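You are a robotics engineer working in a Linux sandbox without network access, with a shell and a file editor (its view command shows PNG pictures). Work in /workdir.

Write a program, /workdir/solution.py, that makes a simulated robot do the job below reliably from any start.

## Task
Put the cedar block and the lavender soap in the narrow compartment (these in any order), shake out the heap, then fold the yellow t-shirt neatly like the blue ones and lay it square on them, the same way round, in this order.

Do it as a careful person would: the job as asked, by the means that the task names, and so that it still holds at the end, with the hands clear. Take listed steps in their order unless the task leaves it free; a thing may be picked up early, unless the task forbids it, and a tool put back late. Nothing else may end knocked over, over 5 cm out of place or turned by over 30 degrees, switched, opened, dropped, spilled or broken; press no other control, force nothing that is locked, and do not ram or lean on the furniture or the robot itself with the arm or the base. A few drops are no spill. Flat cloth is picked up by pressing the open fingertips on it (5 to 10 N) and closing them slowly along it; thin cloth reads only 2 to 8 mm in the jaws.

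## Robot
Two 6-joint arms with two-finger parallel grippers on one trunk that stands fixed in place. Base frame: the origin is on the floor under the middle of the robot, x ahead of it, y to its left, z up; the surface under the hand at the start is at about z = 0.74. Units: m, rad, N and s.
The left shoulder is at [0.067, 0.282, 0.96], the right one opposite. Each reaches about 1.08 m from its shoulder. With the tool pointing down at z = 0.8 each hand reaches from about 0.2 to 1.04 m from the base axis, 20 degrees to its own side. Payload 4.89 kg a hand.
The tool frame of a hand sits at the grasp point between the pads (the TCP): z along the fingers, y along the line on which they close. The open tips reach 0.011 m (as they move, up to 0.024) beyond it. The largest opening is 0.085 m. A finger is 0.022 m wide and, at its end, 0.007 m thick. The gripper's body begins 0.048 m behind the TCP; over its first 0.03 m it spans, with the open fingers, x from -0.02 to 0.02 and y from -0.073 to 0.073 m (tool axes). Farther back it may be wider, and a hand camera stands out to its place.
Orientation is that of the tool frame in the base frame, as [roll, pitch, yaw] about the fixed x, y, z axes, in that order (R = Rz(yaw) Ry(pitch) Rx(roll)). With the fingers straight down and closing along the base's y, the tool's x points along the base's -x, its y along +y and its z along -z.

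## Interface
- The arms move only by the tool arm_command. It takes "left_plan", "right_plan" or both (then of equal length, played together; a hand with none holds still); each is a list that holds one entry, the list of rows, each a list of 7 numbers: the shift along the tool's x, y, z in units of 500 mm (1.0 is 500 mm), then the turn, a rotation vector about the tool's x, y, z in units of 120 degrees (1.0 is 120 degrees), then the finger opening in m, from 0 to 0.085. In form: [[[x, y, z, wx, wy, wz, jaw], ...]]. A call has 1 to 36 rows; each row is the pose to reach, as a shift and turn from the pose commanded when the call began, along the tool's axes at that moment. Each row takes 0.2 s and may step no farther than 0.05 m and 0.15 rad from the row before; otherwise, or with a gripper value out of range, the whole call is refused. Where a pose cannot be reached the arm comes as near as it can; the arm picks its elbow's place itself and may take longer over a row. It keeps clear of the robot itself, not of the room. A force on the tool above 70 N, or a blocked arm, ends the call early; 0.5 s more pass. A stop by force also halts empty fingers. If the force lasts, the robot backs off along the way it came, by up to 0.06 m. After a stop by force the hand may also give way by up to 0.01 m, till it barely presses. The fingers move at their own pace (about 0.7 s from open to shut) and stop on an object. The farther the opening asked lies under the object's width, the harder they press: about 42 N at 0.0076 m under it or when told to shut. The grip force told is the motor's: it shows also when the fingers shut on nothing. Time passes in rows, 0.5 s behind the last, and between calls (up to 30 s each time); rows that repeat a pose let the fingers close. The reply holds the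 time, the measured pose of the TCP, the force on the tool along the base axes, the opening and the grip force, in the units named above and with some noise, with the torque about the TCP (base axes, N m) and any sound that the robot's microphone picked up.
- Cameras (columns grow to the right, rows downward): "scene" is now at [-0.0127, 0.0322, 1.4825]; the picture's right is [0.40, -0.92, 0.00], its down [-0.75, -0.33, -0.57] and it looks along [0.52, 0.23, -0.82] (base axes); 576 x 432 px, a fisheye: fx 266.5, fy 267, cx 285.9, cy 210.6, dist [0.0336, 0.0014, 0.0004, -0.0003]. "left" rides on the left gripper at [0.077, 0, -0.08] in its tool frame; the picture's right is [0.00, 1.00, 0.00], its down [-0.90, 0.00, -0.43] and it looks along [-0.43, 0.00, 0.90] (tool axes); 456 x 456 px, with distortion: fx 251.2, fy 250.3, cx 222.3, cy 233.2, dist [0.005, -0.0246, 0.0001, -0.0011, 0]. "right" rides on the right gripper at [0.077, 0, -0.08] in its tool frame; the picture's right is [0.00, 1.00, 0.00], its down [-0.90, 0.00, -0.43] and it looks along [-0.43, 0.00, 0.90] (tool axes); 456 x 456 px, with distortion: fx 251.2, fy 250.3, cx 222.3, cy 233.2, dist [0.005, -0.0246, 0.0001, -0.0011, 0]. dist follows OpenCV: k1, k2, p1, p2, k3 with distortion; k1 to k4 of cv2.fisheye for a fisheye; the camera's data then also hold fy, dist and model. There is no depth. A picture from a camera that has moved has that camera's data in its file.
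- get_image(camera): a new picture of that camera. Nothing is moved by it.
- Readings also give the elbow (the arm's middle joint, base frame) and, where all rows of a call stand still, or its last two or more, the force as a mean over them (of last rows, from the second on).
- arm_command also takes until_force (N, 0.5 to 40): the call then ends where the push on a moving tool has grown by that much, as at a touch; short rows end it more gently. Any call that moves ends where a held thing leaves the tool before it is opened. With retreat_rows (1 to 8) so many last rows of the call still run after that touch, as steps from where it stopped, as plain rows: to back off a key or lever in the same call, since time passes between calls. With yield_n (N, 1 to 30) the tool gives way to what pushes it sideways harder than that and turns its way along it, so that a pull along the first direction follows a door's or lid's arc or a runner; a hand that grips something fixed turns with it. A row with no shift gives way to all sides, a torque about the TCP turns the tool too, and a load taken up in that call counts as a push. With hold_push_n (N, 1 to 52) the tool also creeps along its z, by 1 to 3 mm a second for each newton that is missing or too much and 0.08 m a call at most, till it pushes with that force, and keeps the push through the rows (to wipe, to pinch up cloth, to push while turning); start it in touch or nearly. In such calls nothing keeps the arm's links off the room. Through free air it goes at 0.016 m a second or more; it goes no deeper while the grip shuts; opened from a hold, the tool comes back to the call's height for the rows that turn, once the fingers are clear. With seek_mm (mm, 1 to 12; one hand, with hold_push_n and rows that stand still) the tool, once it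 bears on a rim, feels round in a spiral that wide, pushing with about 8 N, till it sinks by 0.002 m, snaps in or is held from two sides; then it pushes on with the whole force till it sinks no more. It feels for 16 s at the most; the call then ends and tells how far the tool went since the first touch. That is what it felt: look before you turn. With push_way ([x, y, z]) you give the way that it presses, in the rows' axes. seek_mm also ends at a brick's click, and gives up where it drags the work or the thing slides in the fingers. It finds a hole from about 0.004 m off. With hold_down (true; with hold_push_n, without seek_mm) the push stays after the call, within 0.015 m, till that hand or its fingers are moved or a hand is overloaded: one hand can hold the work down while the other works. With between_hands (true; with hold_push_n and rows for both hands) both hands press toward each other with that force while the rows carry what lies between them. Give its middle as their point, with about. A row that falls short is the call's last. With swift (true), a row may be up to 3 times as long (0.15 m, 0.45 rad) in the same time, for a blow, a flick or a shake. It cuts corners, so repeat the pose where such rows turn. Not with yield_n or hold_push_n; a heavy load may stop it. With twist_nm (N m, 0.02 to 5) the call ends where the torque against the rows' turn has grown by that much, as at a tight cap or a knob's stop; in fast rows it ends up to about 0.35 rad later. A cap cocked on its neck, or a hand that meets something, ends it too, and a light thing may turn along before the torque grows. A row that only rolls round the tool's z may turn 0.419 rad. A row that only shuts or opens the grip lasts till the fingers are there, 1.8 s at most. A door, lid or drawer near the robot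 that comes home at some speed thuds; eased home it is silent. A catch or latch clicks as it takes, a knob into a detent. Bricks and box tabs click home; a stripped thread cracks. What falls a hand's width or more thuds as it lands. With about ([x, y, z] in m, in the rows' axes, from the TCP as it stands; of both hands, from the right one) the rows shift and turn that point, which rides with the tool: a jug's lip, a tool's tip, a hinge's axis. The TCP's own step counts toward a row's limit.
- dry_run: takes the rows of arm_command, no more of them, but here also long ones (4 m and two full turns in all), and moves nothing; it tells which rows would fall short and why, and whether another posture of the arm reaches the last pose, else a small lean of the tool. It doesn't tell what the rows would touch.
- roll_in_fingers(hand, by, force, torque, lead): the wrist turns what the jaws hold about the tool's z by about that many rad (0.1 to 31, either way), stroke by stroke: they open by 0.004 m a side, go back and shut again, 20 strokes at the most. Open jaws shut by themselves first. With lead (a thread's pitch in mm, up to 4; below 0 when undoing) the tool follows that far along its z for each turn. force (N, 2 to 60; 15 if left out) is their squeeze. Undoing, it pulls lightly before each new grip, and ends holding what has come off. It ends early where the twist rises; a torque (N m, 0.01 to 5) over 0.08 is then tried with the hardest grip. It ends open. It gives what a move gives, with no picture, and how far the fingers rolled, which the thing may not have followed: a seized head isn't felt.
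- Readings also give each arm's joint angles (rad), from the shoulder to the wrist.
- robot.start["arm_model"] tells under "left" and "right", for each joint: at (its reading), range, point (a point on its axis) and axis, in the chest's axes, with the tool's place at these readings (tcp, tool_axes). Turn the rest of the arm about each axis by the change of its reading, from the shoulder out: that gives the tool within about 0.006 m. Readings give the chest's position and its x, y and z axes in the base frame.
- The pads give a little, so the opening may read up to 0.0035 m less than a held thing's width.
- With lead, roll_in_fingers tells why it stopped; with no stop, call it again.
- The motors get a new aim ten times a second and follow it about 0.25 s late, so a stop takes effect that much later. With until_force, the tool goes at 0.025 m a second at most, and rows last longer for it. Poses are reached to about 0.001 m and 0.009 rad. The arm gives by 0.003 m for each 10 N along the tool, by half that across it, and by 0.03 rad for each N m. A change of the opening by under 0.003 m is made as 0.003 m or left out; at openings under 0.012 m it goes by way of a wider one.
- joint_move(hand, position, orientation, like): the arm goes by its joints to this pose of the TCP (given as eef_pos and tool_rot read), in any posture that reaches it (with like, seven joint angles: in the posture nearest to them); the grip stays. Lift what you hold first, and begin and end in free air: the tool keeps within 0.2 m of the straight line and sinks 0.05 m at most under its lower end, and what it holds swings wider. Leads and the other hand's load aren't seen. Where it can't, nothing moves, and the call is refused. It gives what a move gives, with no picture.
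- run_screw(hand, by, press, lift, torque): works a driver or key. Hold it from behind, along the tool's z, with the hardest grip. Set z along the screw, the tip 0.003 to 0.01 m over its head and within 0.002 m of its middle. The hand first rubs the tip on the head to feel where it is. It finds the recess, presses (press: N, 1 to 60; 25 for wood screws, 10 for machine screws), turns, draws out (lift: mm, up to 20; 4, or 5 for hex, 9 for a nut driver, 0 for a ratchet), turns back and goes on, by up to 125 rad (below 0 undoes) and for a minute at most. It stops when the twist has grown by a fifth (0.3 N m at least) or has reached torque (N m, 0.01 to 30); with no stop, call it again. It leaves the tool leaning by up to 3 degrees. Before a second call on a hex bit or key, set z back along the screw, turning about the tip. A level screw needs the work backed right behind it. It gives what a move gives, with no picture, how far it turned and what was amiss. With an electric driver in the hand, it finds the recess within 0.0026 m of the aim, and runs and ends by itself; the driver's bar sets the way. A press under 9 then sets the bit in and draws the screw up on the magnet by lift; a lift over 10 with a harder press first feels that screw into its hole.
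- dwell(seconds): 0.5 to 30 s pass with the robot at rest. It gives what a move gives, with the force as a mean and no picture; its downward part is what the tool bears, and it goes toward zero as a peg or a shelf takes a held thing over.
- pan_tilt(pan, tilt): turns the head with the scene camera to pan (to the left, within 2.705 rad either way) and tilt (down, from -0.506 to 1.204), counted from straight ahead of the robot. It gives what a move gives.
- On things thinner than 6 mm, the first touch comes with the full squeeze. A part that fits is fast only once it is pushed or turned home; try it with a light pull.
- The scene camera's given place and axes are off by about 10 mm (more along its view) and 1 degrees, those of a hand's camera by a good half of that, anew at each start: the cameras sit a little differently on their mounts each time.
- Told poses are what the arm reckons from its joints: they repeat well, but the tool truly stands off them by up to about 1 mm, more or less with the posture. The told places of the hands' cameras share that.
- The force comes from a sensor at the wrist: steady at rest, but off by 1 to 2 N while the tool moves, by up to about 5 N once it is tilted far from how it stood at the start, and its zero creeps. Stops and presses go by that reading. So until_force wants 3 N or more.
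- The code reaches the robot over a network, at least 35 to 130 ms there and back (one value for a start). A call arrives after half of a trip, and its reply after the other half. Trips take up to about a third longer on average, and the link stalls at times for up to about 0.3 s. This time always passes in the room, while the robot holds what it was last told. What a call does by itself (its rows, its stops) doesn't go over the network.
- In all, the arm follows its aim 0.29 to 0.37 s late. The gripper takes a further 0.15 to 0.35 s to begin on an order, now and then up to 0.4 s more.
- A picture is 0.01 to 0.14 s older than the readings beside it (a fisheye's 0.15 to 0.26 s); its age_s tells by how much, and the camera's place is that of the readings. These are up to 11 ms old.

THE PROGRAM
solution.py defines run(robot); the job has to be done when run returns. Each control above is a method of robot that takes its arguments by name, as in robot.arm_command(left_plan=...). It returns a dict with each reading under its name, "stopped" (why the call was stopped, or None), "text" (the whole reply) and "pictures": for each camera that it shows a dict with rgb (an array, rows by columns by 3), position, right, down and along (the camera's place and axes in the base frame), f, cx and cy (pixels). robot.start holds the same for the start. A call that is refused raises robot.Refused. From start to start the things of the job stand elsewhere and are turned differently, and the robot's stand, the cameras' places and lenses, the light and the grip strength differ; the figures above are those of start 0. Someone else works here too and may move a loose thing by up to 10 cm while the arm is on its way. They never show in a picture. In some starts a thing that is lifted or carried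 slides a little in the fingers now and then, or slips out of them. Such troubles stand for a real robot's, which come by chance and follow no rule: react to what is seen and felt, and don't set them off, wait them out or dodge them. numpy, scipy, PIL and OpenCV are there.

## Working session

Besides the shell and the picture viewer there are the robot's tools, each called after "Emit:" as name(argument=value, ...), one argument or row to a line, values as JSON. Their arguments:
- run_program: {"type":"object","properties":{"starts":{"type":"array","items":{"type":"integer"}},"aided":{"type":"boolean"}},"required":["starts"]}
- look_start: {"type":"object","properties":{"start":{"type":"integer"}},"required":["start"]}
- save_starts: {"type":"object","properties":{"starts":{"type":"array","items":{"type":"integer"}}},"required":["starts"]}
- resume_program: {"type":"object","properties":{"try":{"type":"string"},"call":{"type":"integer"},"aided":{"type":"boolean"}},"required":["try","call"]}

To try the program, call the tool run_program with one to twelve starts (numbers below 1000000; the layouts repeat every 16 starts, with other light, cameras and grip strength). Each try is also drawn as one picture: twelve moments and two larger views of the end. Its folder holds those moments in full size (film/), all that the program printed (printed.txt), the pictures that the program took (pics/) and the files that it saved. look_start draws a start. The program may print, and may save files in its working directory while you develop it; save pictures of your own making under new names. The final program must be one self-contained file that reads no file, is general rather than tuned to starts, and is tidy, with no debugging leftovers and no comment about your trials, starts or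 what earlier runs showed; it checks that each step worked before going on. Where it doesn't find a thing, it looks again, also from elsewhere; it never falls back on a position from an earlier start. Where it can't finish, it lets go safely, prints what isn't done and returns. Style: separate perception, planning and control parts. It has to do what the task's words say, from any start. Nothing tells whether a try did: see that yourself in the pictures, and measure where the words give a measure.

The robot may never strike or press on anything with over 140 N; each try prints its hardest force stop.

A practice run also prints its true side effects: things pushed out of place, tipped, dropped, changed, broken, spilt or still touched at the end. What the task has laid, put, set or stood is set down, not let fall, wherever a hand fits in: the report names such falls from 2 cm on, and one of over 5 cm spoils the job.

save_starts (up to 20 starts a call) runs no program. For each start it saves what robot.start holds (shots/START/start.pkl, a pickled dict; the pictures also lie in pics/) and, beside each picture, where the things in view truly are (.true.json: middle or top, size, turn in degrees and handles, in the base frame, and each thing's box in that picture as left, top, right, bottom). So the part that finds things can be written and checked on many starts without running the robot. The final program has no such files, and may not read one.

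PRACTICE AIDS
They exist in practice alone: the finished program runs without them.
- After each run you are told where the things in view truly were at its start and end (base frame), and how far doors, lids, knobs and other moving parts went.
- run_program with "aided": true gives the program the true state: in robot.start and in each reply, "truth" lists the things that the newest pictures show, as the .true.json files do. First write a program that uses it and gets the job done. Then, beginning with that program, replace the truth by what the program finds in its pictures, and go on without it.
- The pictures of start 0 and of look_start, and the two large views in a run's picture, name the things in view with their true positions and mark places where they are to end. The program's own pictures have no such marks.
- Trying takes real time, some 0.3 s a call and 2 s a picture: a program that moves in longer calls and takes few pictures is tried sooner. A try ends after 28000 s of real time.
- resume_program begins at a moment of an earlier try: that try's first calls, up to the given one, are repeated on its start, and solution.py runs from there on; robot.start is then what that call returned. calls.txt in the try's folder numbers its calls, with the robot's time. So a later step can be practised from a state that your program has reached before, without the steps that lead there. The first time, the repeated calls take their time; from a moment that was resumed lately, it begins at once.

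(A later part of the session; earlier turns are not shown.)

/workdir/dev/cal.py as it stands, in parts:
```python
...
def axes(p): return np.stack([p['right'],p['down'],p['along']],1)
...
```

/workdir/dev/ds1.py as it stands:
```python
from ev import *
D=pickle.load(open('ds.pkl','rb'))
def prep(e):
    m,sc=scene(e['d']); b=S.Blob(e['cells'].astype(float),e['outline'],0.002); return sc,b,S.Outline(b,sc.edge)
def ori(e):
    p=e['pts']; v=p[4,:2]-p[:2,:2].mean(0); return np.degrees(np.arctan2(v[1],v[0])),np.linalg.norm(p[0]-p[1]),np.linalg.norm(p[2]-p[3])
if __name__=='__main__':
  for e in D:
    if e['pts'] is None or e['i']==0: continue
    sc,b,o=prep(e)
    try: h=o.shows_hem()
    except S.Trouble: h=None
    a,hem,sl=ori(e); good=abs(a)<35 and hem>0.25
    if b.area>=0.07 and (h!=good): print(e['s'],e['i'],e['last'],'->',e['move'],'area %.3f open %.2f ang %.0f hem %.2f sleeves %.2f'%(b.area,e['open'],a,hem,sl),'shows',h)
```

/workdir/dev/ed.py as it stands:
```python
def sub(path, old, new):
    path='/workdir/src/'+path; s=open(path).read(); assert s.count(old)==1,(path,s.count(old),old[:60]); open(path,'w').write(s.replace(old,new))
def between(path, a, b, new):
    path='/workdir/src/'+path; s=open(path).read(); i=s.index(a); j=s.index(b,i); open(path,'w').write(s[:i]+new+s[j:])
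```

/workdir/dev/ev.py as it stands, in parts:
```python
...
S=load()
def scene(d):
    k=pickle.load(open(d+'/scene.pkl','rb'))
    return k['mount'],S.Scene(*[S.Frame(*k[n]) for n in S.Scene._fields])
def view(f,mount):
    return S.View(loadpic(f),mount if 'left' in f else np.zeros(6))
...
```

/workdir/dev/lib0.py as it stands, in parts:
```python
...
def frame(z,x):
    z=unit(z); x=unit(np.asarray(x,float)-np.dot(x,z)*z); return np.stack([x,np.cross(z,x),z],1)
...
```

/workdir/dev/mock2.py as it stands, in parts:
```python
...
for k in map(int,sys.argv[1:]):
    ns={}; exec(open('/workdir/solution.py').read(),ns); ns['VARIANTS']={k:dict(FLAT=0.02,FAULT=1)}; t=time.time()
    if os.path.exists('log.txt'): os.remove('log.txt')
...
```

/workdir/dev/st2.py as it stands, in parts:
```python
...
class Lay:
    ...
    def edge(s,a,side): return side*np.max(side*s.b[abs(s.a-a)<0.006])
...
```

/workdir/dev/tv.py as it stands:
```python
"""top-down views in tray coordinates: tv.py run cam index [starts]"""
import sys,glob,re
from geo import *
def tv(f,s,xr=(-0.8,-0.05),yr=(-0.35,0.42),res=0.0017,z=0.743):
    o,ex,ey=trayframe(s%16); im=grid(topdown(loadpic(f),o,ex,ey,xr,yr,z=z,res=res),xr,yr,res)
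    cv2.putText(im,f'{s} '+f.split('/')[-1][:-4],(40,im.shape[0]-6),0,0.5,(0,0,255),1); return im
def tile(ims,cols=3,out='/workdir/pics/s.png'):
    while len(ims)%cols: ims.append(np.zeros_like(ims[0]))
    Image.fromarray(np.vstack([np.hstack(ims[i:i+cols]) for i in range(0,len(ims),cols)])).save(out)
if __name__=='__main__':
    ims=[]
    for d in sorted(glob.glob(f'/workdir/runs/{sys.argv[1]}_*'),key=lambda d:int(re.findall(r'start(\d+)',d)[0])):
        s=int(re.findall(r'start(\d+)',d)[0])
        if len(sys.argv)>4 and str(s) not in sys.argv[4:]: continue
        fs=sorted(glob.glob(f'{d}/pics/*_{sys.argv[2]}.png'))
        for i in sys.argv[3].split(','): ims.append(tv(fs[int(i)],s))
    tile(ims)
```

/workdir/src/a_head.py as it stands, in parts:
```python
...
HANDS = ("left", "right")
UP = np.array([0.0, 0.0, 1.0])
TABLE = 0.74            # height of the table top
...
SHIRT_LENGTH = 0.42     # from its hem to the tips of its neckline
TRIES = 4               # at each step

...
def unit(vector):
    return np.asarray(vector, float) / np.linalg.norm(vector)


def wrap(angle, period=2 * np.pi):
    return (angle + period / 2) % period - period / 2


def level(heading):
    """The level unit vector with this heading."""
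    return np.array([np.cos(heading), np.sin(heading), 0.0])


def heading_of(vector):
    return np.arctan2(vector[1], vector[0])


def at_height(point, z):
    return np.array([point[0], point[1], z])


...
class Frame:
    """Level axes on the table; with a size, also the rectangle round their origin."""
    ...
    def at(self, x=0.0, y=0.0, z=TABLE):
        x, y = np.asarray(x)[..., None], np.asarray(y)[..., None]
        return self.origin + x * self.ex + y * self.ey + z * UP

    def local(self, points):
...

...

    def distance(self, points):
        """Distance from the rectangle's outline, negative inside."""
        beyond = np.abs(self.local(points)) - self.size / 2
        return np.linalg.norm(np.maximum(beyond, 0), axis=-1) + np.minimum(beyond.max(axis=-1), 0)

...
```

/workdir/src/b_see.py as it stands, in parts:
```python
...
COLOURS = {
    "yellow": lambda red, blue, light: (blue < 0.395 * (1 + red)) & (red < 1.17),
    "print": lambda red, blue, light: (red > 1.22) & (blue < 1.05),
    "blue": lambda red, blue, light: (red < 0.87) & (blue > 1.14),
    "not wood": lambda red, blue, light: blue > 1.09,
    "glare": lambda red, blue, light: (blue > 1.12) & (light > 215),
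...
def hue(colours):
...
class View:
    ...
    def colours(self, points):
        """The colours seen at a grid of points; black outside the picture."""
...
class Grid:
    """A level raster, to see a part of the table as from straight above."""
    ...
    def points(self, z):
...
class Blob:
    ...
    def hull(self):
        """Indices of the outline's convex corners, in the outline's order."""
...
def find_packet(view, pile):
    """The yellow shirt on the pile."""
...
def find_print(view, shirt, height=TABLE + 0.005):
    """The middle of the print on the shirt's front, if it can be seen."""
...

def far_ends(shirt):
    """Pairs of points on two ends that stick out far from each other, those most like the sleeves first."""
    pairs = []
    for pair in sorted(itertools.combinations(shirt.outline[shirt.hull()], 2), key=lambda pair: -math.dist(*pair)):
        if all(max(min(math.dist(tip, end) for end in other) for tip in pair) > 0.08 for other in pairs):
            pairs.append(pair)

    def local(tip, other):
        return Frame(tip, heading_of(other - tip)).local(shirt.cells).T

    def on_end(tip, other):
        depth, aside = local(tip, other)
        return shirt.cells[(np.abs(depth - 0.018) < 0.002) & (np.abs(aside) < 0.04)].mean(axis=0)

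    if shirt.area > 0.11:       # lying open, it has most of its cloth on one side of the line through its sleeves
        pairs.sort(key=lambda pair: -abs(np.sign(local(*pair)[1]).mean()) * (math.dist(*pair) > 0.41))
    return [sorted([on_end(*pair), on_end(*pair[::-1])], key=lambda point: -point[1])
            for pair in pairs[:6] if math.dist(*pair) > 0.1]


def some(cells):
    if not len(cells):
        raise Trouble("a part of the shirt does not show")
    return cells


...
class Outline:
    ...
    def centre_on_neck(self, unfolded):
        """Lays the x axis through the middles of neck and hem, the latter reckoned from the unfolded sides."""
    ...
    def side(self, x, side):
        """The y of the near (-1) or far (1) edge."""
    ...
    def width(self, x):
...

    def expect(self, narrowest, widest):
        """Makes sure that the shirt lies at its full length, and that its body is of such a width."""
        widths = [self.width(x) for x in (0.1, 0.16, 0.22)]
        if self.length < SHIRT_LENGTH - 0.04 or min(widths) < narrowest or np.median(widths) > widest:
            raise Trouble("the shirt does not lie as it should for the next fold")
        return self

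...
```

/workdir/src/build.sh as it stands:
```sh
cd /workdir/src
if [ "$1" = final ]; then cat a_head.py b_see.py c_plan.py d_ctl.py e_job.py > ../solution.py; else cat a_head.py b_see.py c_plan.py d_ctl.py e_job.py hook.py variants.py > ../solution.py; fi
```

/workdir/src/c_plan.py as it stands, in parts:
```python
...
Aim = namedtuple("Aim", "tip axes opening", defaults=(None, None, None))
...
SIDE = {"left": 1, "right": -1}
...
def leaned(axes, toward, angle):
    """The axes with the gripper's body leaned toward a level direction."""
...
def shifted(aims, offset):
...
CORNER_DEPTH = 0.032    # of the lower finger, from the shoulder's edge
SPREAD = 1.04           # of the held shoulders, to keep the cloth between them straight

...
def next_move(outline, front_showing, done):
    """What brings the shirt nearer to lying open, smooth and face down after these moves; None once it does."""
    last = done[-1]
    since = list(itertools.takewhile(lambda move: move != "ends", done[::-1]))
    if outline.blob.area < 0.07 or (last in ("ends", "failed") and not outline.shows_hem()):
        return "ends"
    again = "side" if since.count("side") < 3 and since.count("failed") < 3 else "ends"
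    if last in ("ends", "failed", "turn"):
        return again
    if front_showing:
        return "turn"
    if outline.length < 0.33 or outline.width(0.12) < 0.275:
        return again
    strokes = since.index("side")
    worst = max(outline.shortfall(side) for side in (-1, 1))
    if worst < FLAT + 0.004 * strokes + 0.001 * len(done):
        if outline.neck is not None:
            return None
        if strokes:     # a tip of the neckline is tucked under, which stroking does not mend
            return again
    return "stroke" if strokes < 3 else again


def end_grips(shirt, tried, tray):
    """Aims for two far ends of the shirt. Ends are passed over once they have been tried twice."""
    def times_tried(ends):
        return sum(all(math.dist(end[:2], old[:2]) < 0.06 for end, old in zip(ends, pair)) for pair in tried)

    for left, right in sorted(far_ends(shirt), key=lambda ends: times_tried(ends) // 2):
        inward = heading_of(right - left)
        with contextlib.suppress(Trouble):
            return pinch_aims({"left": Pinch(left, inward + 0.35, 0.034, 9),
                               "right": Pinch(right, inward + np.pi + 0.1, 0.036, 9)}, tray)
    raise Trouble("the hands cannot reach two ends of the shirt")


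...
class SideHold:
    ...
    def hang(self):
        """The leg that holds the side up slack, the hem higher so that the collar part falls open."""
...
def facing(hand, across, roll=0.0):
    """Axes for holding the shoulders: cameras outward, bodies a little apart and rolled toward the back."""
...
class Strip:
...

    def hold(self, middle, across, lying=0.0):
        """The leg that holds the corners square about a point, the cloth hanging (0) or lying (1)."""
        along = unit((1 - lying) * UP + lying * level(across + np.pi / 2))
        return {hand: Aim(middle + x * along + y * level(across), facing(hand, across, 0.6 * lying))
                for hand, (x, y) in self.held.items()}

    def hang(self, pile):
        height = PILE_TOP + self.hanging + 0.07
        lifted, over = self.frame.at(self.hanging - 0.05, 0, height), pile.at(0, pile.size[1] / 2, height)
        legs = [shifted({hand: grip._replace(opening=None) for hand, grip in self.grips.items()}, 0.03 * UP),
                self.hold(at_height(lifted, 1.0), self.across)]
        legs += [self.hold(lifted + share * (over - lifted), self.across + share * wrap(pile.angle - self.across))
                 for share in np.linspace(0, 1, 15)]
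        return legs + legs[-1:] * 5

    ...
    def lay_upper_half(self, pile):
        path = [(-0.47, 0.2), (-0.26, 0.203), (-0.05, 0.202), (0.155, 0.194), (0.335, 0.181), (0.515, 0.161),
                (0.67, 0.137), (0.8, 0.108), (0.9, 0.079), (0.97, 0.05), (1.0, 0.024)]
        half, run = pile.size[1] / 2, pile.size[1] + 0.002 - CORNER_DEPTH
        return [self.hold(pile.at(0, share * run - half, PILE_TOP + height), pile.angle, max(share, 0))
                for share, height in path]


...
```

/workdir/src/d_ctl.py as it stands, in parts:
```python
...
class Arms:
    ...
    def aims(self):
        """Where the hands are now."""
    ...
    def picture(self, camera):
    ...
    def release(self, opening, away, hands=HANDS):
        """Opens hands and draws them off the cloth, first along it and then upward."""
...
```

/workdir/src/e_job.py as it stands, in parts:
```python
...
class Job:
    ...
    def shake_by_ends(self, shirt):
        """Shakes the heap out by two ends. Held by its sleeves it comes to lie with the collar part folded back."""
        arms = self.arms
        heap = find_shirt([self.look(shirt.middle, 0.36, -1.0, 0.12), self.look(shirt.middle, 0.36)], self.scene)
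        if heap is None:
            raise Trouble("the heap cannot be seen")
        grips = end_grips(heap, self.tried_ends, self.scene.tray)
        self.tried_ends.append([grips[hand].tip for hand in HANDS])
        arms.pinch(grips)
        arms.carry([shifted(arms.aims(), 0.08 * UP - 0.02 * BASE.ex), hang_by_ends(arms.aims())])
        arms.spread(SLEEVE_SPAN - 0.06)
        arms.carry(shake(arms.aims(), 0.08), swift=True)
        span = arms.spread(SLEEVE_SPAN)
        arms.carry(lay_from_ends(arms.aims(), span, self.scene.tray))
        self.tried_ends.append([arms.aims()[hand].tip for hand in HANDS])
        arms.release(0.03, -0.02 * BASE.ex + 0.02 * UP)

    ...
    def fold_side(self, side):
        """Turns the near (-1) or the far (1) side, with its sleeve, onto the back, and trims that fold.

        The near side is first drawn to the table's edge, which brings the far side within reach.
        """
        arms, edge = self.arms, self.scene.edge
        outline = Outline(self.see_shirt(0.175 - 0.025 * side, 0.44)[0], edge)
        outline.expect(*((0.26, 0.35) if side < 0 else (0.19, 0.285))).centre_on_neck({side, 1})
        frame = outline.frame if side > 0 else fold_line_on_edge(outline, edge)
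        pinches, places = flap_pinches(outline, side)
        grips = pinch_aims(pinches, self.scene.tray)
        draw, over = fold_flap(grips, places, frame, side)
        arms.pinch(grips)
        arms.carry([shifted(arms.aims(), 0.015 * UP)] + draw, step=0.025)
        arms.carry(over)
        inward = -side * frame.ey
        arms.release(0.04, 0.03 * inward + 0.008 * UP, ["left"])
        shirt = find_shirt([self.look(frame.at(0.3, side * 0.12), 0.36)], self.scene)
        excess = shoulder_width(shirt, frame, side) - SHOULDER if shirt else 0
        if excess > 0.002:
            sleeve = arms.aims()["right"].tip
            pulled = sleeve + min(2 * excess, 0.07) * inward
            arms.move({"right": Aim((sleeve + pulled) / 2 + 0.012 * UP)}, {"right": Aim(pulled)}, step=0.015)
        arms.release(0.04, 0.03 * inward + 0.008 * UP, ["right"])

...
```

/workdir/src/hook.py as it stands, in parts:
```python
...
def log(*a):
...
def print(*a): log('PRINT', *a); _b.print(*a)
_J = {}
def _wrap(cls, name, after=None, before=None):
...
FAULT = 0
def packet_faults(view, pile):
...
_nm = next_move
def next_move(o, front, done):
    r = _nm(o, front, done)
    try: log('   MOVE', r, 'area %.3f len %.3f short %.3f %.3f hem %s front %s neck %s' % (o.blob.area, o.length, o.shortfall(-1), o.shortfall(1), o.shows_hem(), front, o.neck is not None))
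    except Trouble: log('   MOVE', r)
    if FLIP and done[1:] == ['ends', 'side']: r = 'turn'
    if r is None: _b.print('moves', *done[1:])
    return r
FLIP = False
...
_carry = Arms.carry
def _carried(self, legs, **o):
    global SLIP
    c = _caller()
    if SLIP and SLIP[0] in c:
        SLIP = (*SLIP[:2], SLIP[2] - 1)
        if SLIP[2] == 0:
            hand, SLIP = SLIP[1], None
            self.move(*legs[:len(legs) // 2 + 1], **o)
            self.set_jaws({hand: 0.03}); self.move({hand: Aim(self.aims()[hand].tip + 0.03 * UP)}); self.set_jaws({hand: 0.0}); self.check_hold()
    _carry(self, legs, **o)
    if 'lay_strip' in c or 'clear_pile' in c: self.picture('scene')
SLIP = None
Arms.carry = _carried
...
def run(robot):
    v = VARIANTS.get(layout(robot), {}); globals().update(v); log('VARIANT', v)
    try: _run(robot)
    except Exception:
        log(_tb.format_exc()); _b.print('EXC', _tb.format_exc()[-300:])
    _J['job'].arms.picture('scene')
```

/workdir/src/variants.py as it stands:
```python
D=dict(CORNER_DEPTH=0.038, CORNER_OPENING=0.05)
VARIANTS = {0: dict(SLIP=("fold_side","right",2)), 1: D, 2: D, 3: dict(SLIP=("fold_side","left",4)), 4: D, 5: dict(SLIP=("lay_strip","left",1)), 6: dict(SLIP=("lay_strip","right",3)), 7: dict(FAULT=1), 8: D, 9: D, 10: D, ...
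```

```bash
cd /workdir/dev; cat > ds4.py <<'E'
from ds1 import *
import collections,time
from ds2 import name
HALF=np.array([(0,0.155),(0.26,0.155),(0.245,0.19),(0.315,0.245),(0.378,0.16),(0.424,0.052),(0.41,0)])
SHAPE=np.vstack([HALF,HALF[-2::-1]*[1,-1]])
def fit(b,lam=0.15,sig=1.6,pitch=0.005):
    def raster(points,n): return np.round(points/pitch+n/2).astype(np.int32)
    mid=b.middle[:2]
    seen=np.zeros((170,170),np.float32); body=seen.copy()
    cv2.polylines(seen,[raster(b.outline[:,:2]-mid,170)],True,1); cv2.fillPoly(body,[raster(b.outline[:,:2]-mid,170)],1)
    seen=np.exp(-0.5*(cv2.distanceTransform((seen==0).astype(np.uint8),cv2.DIST_L2,3)/sig)**2)
    best=(-1e9,)
    for a in np.radians(np.arange(0,360,4)):
        F=S.Frame((0,0),a); pts=raster(F.at(SHAPE[:,0]-0.21,SHAPE[:,1])[:,:2],120)
        line=np.zeros((120,120),np.float32); area=line.copy(); cv2.polylines(line,[pts],True,1); cv2.fillPoly(area,[pts],1)
        sc=cv2.matchTemplate(seen,line,cv2.TM_CCORR)/line.sum()+lam*(cv2.matchTemplate(body,area,cv2.TM_CCORR)/body.sum()-1)
        _,v,_,loc=cv2.minMaxLoc(sc)
        if v>best[0]: best=(v,S.Frame(mid+(np.array(loc)-25)*pitch,a).shifted(-0.21,0))
    return best
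if __name__=='__main__':
  for lam,sig in ((0.5,1.6),(1.5,1.6),(1.5,2.5),(3,2.5)):
    C=collections.Counter(); t=time.time()
    for e in D:
        if e['pts'] is None or e['i']==0 or e['last']=='stroke': continue
        sc,b,o=prep(e); a,hem,sl=ori(e)
        if b.area<0.07: continue
        v,F=fit(b,lam,sig); err=abs(S.wrap(F.angle-sc.edge.angle-np.radians(a)))
        kind='canon' if abs(a)<35 else 'rev' if abs(a)>135 else 'other'
        C[kind,'big' if b.area>0.1 else 'small',e['last']=='ends',bool(err<0.45)]+=1
    print(lam,sig,round(time.time()-t)); print('  ',*[f'{k[0]}/{k[1]}/{"ends" if k[2] else "-"} {C[(*k,True)]}:{C[(*k,False)]}' for k in sorted({k[:3] for k in C})])
E
python ds4.py
```

```text
0.5 1.6 67
   canon/big/- 100:0 canon/big/ends 5:0 canon/small/- 1:3 canon/small/ends 39:3 other/big/- 1:0 other/big/ends 6:0 other/small/ends 20:22 rev/big/- 27:0 rev/small/- 5:1 rev/small/ends 0:3
1.5 1.6 60
   canon/big/- 100:0 canon/big/ends 5:0 canon/small/- 1:3 canon/small/ends 38:4 other/big/- 1:0 other/big/ends 6:0 other/small/ends 20:22 rev/big/- 27:0 rev/small/- 5:1 rev/small/ends 0:3
1.5 2.5 57
   canon/big/- 100:0 canon/big/ends 5:0 canon/small/- 1:3 canon/small/ends 35:7 other/big/- 1:0 other/big/ends 5:1 other/small/ends 20:22 rev/big/- 27:0 rev/small/- 5:1 rev/small/ends 0:3
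3 2.5 46
   canon/big/- 100:0 canon/big/ends 5:0 canon/small/- 2:2 canon/small/ends 24:18 other/big/- 1:0 other/big/ends 5:1 other/small/ends 21:21 rev/big/- 27:0 rev/small/- 5:1 rev/small/ends 0:3
```

```bash
cd /workdir/dev; cat > ds5.py <<'E'
from ds1 import *
import collections,itertools,math
def label(e,sc,pair):
    ix=[]
    for pt in pair:
        d=np.linalg.norm(e['pts'][:4,:2]-sc.edge.local(pt),axis=1); ix.append(int(d.argmin()) if d.min()<0.085 else 9)
    k=tuple(sorted(ix)); return {(0,1):'hem',(2,3):'sleeves',(0,3):'side',(1,2):'side',(0,2):'diag',(1,3):'diag'}.get(k,'one' if min(ix)<9 else 'none')
def corners(b,eps):
    h=b.outline[b.hull()][:,:2].astype(np.float32); return cv2.approxPolyDP(h[:,None],eps,True)[:,0].astype(float)
rules={}
def r_long(b,sc): return max(itertools.combinations(corners(b,0.02),2),key=lambda p:math.dist(*p))
def r_31(b,sc,eps=0.02):
    c=corners(b,eps); return min(zip(c,np.roll(c,1,0)),key=lambda p:abs(math.dist(*p)-0.3))
def r_31b(b,sc): return r_31(b,sc,0.035)
def r_nearleft(b,sc):
    l=sc.edge.local(b.outline); return b.outline[np.argmin(l[:,1])],b.outline[np.argmin(l[:,0])]
def r_nearleft2(b,sc):
    l=sc.edge.local(b.outline); return b.outline[np.argmin(l[:,1]-0.3*l[:,0])],b.outline[np.argmin(l[:,0]+0.3*l[:,1])]
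def r_farleft(b,sc):
    l=sc.edge.local(b.outline); return b.outline[np.argmax(l[:,1]+0.3*l[:,0])],b.outline[np.argmin(l[:,0])]
C=collections.defaultdict(collections.Counter)
for e in D:
    if e['pts'] is None or e['last']!='ends' or e['move']!='ends': continue
    sc,b,o=prep(e)
    if b.area>0.1: continue
    for r in (r_long,r_31,r_31b,r_nearleft,r_nearleft2,r_farleft): C[r.__name__][label(e,sc,r(b,sc))]+=1
for k in C: print(k,dict(C[k]))
E
python ds5.py
```

```text
r_long {'diag': 58, 'sleeves': 1, 'one': 14, 'side': 1}
r_31 {'side': 46, 'none': 2, 'sleeves': 4, 'hem': 13, 'diag': 2, 'one': 7}
r_31b {'side': 41, 'sleeves': 6, 'hem': 16, 'one': 9, 'none': 1, 'diag': 1}
r_nearleft {'one': 34, 'side': 12, 'hem': 15, 'diag': 2, 'sleeves': 11}
r_nearleft2 {'one': 40, 'sleeves': 9, 'hem': 16, 'side': 9}
r_farleft {'diag': 14, 'one': 23, 'side': 25, 'sleeves': 5, 'hem': 7}
```

```bash
cd /workdir/dev; cat > pr.py <<'E'
from ev import *
d='/workdir/runs/019_start139'; m,sc=scene(d); v=view(d+'/pics/924_left.png',m)
print(v.balance); p=S.find_packet(v,sc.pile); print(S.packet_faults(v,sc.pile), S.find_print(v,p,0.812))
for pt in [(0,-0.01),(0,-0.08),(0.06,0.03),(-0.2,0),(-0.003,0.018)]:
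    g=S.Grid(sc.pile,(pt[0]-0.004,pt[0]+0.004),(pt[1]-0.004,pt[1]+0.004)); c=v.colours(g.points(0.8)).mean((0,1)); print(pt,c.round(),(S.hue(c)/v.balance).round(2))
E
python pr.py
```

```text
[1.06113537 0.81140351]
['does not show its front in the middle'] None
(0, -0.01) [254. 203. 136.] [1.18 0.83]
(0, -0.08) [254. 245. 127.] [0.98 0.64]
(0.06, 0.03) [254. 249. 133.] [0.96 0.66]
(-0.2, 0) [244. 229. 184.] [1.   0.99]
(-0.003, 0.018) [254. 245. 139.] [0.98 0.7 ]
```

```bash
cd /workdir/dev; cat > pr.py <<'E'
from ds1 import *
old=S.COLOURS['print']; new=lambda red,blue,light:(red>np.interp(light,(160,200),(1.22,1.1)))&(blue<1.05)
n=0
for e in D:
    sc,b,o=prep(e); m,_=scene(e['d']); v=view(e['f'],m); r=[]
    for f in (old,new): S.COLOURS['print']=f; r.append(S.find_print(v,b) is not None)
    p=e['pts']
    if p is None: continue
    up=np.cross(p[1,:2]-p[0,:2],p[4,:2]-p[:2,:2].mean(0))>0
    if r[0]!=r[1] or (b.area>0.11 and r[1]!=up): print(e['s'],e['i'],r,'true front',up,round(b.area,3))
E
python pr.py 2>&1 | grep -v Deprec | tail -30
```

```text
  up=np.cross(p[1,:2]-p[0,:2],p[4,:2]-p[:2,:2].mean(0))>0
100 1 [False, True] true front False 0.08
100 2 [False, True] true front False 0.079
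111 1 [False, True] true front False 0.092
112 1 [False, True] true front False 0.097
126 1 [False, True] true front False 0.087
133 6 [False, True] true front False 0.092
139 15 [False, True] true front True 0.103
139 26 [False, True] true front True 0.118
139 27 [False, True] true front True 0.119
139 28 [False, True] true front True 0.117
```

```bash
cd /workdir/dev; python - <<'E'
from ed import *
sub('b_see.py','''"print": lambda red, blue, light: (red > 1.22) & (blue < 1.05),''','''"print": lambda red, blue, light: (red > np.interp(light, (160, 200), (1.22, 1.1))) & (blue < 1.05),''')
between('b_see.py','def far_ends(shirt):','def some(cells)','''def find_pose(shirt, pitch=0.005):
    """The axes, from hem to neck, in which the flat shirt's shape fits best; None unless it lies open."""
    def drawn(points, size):
        line, body = np.zeros((2, size, size), np.float32)
        polygon = [np.round(points[:, :2] / pitch + size / 2).astype(np.int32)]
        return cv2.polylines(line, polygon, True, 1), cv2.fillPoly(body, polygon, 1)

    def fit(angle):
        line, body = drawn(Frame((0, 0), angle).shifted(-SHIRT_LENGTH / 2, 0).at(*shape.T), 120)
        score = (cv2.matchTemplate(near_edge, line, cv2.TM_CCORR) / line.sum()
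                 + cv2.matchTemplate(cloth, body, cv2.TM_CCORR) / cloth.sum())
        _, best, _, place = cv2.minMaxLoc(score)
        return best, Frame(shirt.middle[:2] + (np.array(place) - 25) * pitch, angle).shifted(-SHIRT_LENGTH / 2, 0)

    if shirt.area < 0.1:
        return None
    shape = np.vstack([HALF_SHIRT, HALF_SHIRT[::-1] * [1, -1]])
    edge, cloth = drawn(shirt.outline - shirt.middle, 170)
    near_edge = np.exp(-0.2 * cv2.distanceTransform(np.uint8(edge == 0), cv2.DIST_L2, 3) ** 2)
    return max(map(fit, np.radians(np.arange(0, 360, 4))), key=lambda entry: entry[0])[1]


def likely_ends(shirt):
    """Pairs of points to hold the shirt up by, those most likely to open it first."""
    corners, pose = shirt.outline[shirt.hull()], find_pose(shirt)
    ranked = sorted(itertools.combinations(corners, 2), key=lambda pair: -math.dist(*pair))
    if shirt.area > 0.05:       # half open, its far ends lie diagonally; the hem and the sides are 0.3 m long
        coarse = cv2.approxPolyDP(corners[:, None, :2].astype(np.float32), 0.03, True)[:, 0]
        coarse = [at_height(corner, TABLE) for corner in coarse]
        ranked = sorted(zip(coarse, np.roll(coarse, 1, axis=0)), key=lambda pair: abs(math.dist(*pair) - 0.3)) + ranked
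    if pose:                    # open, it is best held by the cuffs, or else by the hem
        ranked = [[shirt.nearest(pose.at(x, side * y)) for side in (-1, 1)] for x, y in HALF_SHIRT[[3, 0]]] + ranked
    pairs = []
    for pair in ranked:
        is_new = all(max(min(math.dist(tip, end) for end in other) for tip in pair) > 0.08 for other in pairs)
        if is_new and math.dist(*pair) > 0.1:
            pairs.append(pair)

    def on_end(tip, other):
        depth, aside = Frame(tip, heading_of(other - tip)).local(shirt.cells).T
        cells = shirt.cells[(np.abs(depth - 0.018) < 0.002) & (np.abs(aside) < 0.04)]
        return cells.mean(axis=0) if len(cells) else tip

    return [sorted([on_end(*pair), on_end(*pair[::-1])], key=lambda point: -point[1]) for pair in pairs[:8]]


''')
sub('b_see.py','''    def distance(self, points):
        """Distance from the outline."""''','''    def nearest(self, point):
        return self.outline[np.argmin(np.linalg.norm(self.outline - point, axis=1))]

    def distance(self, points):
        """Distance from the outline."""''')
sub('a_head.py','TRIES = 4 ','''# Half its outline, along and across from the hem's middle: hem, armpit, cuff, shoulder and neck.
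HALF_SHIRT = np.array([(0, 0.155), (0.26, 0.155), (0.245, 0.19), (0.315, 0.245), (0.378, 0.16), (0.424, 0.052), (0.41, 0)])
TRIES = 4 ''')
sub('b_see.py','''    def expect(self, narrowest, widest):''','''    def lies_askew(self):
        """Whether the shirt lies open, but not with its neck the way of these axes."""
        pose = find_pose(self.blob)
        return pose is not None and abs(wrap(pose.angle - self.frame.angle)) > 0.6

    def expect(self, narrowest, widest):''')
sub('c_plan.py','''    if outline.blob.area < 0.07 or (last in''','''    if outline.blob.area < 0.07 or outline.lies_askew() or (last in''')
sub('c_plan.py','far_ends(shirt)','likely_ends(shirt)')
sub('c_plan.py','"""Aims for two far ends of the shirt.','"""Aims for two ends of the shirt.')
sub('e_job.py','''        self.tried_ends.append([arms.aims()[hand].tip for hand in HANDS])
        arms.release(0.03''','''        arms.release(0.03''')
sub('e_job.py','''        outline.expect(*((0.26, 0.35) if side < 0 else (0.19, 0.285))).centre_on_neck({side, 1})
''','''        narrowest, widest = (0.26, 0.35) if side < 0 else (0.19, 0.285)
        if outline.width(0.1) < narrowest and outline.is_straight(side):
            return      # it fell into place when it slipped
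        outline.expect(narrowest, widest).centre_on_neck({side, 1})
''')
sub('b_see.py','''    def lies_askew(self):''','''    def is_straight(self, side):
        """Whether a side runs straight from the hem to the shoulder, with no sleeve standing out."""
        xs = np.linspace(0.04, 0.35, 16)
        ys = [self.side(x, side) for x in xs]
        return np.ptp(ys - np.polyval(np.polyfit(xs, ys, 1), xs)) < 0.02

    def lies_askew(self):''')
# experiment: how the sleeves land
between('c_plan.py','    def hold(self, middle','    def hang(self, pile)','''    def hold(self, middle, across, lying=0.0, slack=0.0):
        """The leg that holds the corners square about a point, the cloth hanging (0) or lying (1)."""
        along = unit((1 - lying) * UP + lying * level(across + np.pi / 2))
        return {hand: Aim(middle + x * along + y * (1 - slack * NARROW) * level(across),
                          leaned(facing(hand, across - SIDE[hand] * slack * YAW, 0.0), level(across + np.pi / 2), 0.6 * lying) if not LEAN else
                          leaned(facing(hand, across, 0.6 * lying), -SIDE[hand] * level(across), LEAN * slack))
                for hand, (x, y) in self.held.items()}

''')
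sub('c_plan.py','''pile.angle, max(share, 0))
''','''pile.angle, max(share, 0),
                          np.interp(share, (-0.47, 0, 0.7, 0.98), (0, 1, 1, 0)))
''')
sub('c_plan.py','SPREAD = 1.04','NARROW = YAW = LEAN = 0\nSPREAD = 1.04')
sub('hook.py','''    if 'lay_strip' in c or 'clear_pile' in c: self.picture('scene')
''','''    if 'lay_strip' in c and len(legs) == 11 and RELAY:
        for v in [None] + RELAY:
            if v is not None:
                _carry(self, legs[-2::-1] + legs[:1])
                globals().update({**dict(NARROW=0, YAW=0, LEAN=0), **v})
                legs = _J['strip'].lay_upper_half(_J['job'].scene.pile)
                _carry(self, legs)
            log('   RELAY', v); self.picture('left'); self.picture('right')
    elif 'lay_strip' in c or 'clear_pile' in c: self.picture('scene')
RELAY = []
_wrap(Strip, '__init__', lambda self, r, *a: _J.update(strip=self))
class Cut(Exception): pass
def _cap(self, *a, **k):
    if self.state['clock'] > CAP: raise Cut()
CAP = 720
_wrap(Arms, 'play', None, _cap)
_le = likely_ends
DIAG = 0
def likely_ends(shirt):
    global DIAG
    r = _le(shirt)
    if DIAG and shirt.area > 0.05:
        DIAG = 0; e = _J['job'].scene.edge; l = e.local(shirt.outline)
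        a, b = shirt.outline[np.argmin(l[:, 0] + l[:, 1])], shirt.outline[np.argmax(l[:, 0] + l[:, 1])]
        r = [sorted([a + 0.025 * unit(b - a), b + 0.025 * unit(a - b)], key=lambda p: -p[1])] + r
    return r
''')
sub('hook.py',"    if FLIP and done[1:] == ['ends', 'side']: r = 'turn'\n","    if DIAG and done[1:] == ['ends']: r = 'ends'\n")
sub('hook.py',"    except Exception:\n","    except Cut: _b.print('CUT', *_J.get('done', []))\n    except Exception:\n")
sub('hook.py',"    r = _nm(o, front, done)\n","    r = _nm(o, front, done); _J['done'] = done\n")
open('/workdir/src/variants.py','w').write('''_V=[{}, dict(NARROW=0.2), dict(NARROW=0.35), dict(YAW=0.5), dict(YAW=-0.5), dict(LEAN=0.4)]
def _R(*o): return dict(RELAY=[_V[i] for i in o])
VARIANTS = {0: dict(SLIP=("fold_side","right",2)), 1: _R(0,3,4,5,2,1), 2: _R(4,1,0,5,3,2), 3: dict(DIAG=1), 4: _R(2,0,5,1,4,3), 6: dict(SLIP=("lay_strip","right",3)), 7: dict(FAULT=1),
  9: _R(3,2,4,0,1,5), 10: _R(5,4,2,3,0,1), 13: dict(DIAG=1), 14: _R(1,5,0,4,3,2), 15: _R(4,2,1,5,0,3)}
''')
E
cd ../src; bash build.sh; cd ../dev; cat > ds6.py <<'E'
from ds1 import *
from ds5 import label
import collections
C=collections.defaultdict(collections.Counter)
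for e in D[::1]:
    if e['pts'] is None or e['move']=='stroke' : continue
    sc,b,o=prep(e); a,hem,sl=ori(e)
    kind='first' if e['i']==0 else 'heap' if b.area<0.05 else 'half' if b.area<0.1 else 'canon' if abs(a)<35 else 'askew'
    if kind=='canon' and e['s']<128: continue
    if kind in('canon','askew'): C['askew?'+kind][bool(o.lies_askew())]+=1
    if kind=='half' and e['move']!='ends': continue
    C[kind][label(e,sc,S.likely_ends(b)[0])]+=1
    if kind in('askew','half'):
        try: g=S.end_grips(b,[],sc.tray); C[kind+' reach'][label(e,sc,[g[h].tip for h in S.HANDS])]+=1
        except S.Trouble: C[kind+' reach']['-']+=1
for k in C: print(k,dict(C[k]))
E
timeout 560 python ds6.py | tail -9
```

```text
first {'sleeves': 35}
heap {'diag': 29, 'sleeves': 3, 'one': 3, 'side': 2}
askew?canon {False: 52, True: 1}
canon {'sleeves': 49, 'one': 4}
half {'hem': 16, 'side': 25, 'diag': 1, 'sleeves': 4, 'one': 6}
half reach {'hem': 17, 'side': 24, 'diag': 2, 'sleeves': 4, 'one': 5}
askew?askew {True: 35, False: 1}
askew {'sleeves': 31, 'one': 5}
askew reach {'sleeves': 28, 'one': 3, 'hem': 5}
```

```bash
cd /workdir/dev; python - <<'E'
from ed import *
sub('b_see.py','''    if shirt.area > 0.05:       # half open, its far ends lie diagonally; the hem and the sides are 0.3 m long''','''    if math.dist(*ranked[0]) > 0.36:    # drawn out, its far ends lie diagonally; hem and sides are 0.3 m long''')
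sub('b_see.py','''    if pose:                    # open,''','''    if pose:                            # open,''')
E
cd ../src; bash build.sh; cd ../dev; cat > ds7.py <<'E'
from ds1 import *
from ds5 import label
import collections,math,itertools
C=collections.defaultdict(collections.Counter); F=[]
for e in D:
    if e['pts'] is None or len(e['cells'])*4e-6>0.05: continue
    sc,b,o=prep(e); C[e['i']==0][label(e,sc,S.likely_ends(b)[0])]+=1
    if e['i']==0: F.append(max(math.dist(*p) for p in itertools.combinations(b.outline[b.hull()],2)))
print(C,max(F))
E
python ds7.py | tail -1; sed -i "s/dict(FLAT=0.02,FAULT=1)/dict(FLAT=0.02,DIAG=1,RELAY=[dict(NARROW=0.35),dict(YAW=0.5),dict(YAW=-0.5),dict(LEAN=0.4)])/" mock2.py; timeout 500 python mock2.py 1 4 13; grep -h ROOM /tmp/mock/log{1,4,13}.txt | sort | uniq -c
```

```text
defaultdict(<class 'collections.Counter'>, {True: Counter({'sleeves': 35}), False: Counter({'side': 23, 'one': 5, 'diag': 5, 'sleeves': 4})}) 0.2508625121455976
== 1
moves ends ends side
Edges [-0.106  0.082 -0.116  0.108] pile [0.179 0.216]
Done.
  clock 280 calls 121 cpu 22
== 4
moves ends ends side
Edges [-0.106  0.082 -0.116  0.108] pile [0.179 0.216]
Done.
  clock 285 calls 121 cpu 21
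== 13
moves ends ends side
Edges [-0.106  0.082 -0.116  0.108] pile [0.18  0.216]
Done.
  clock 307 calls 130 cpu 21
```

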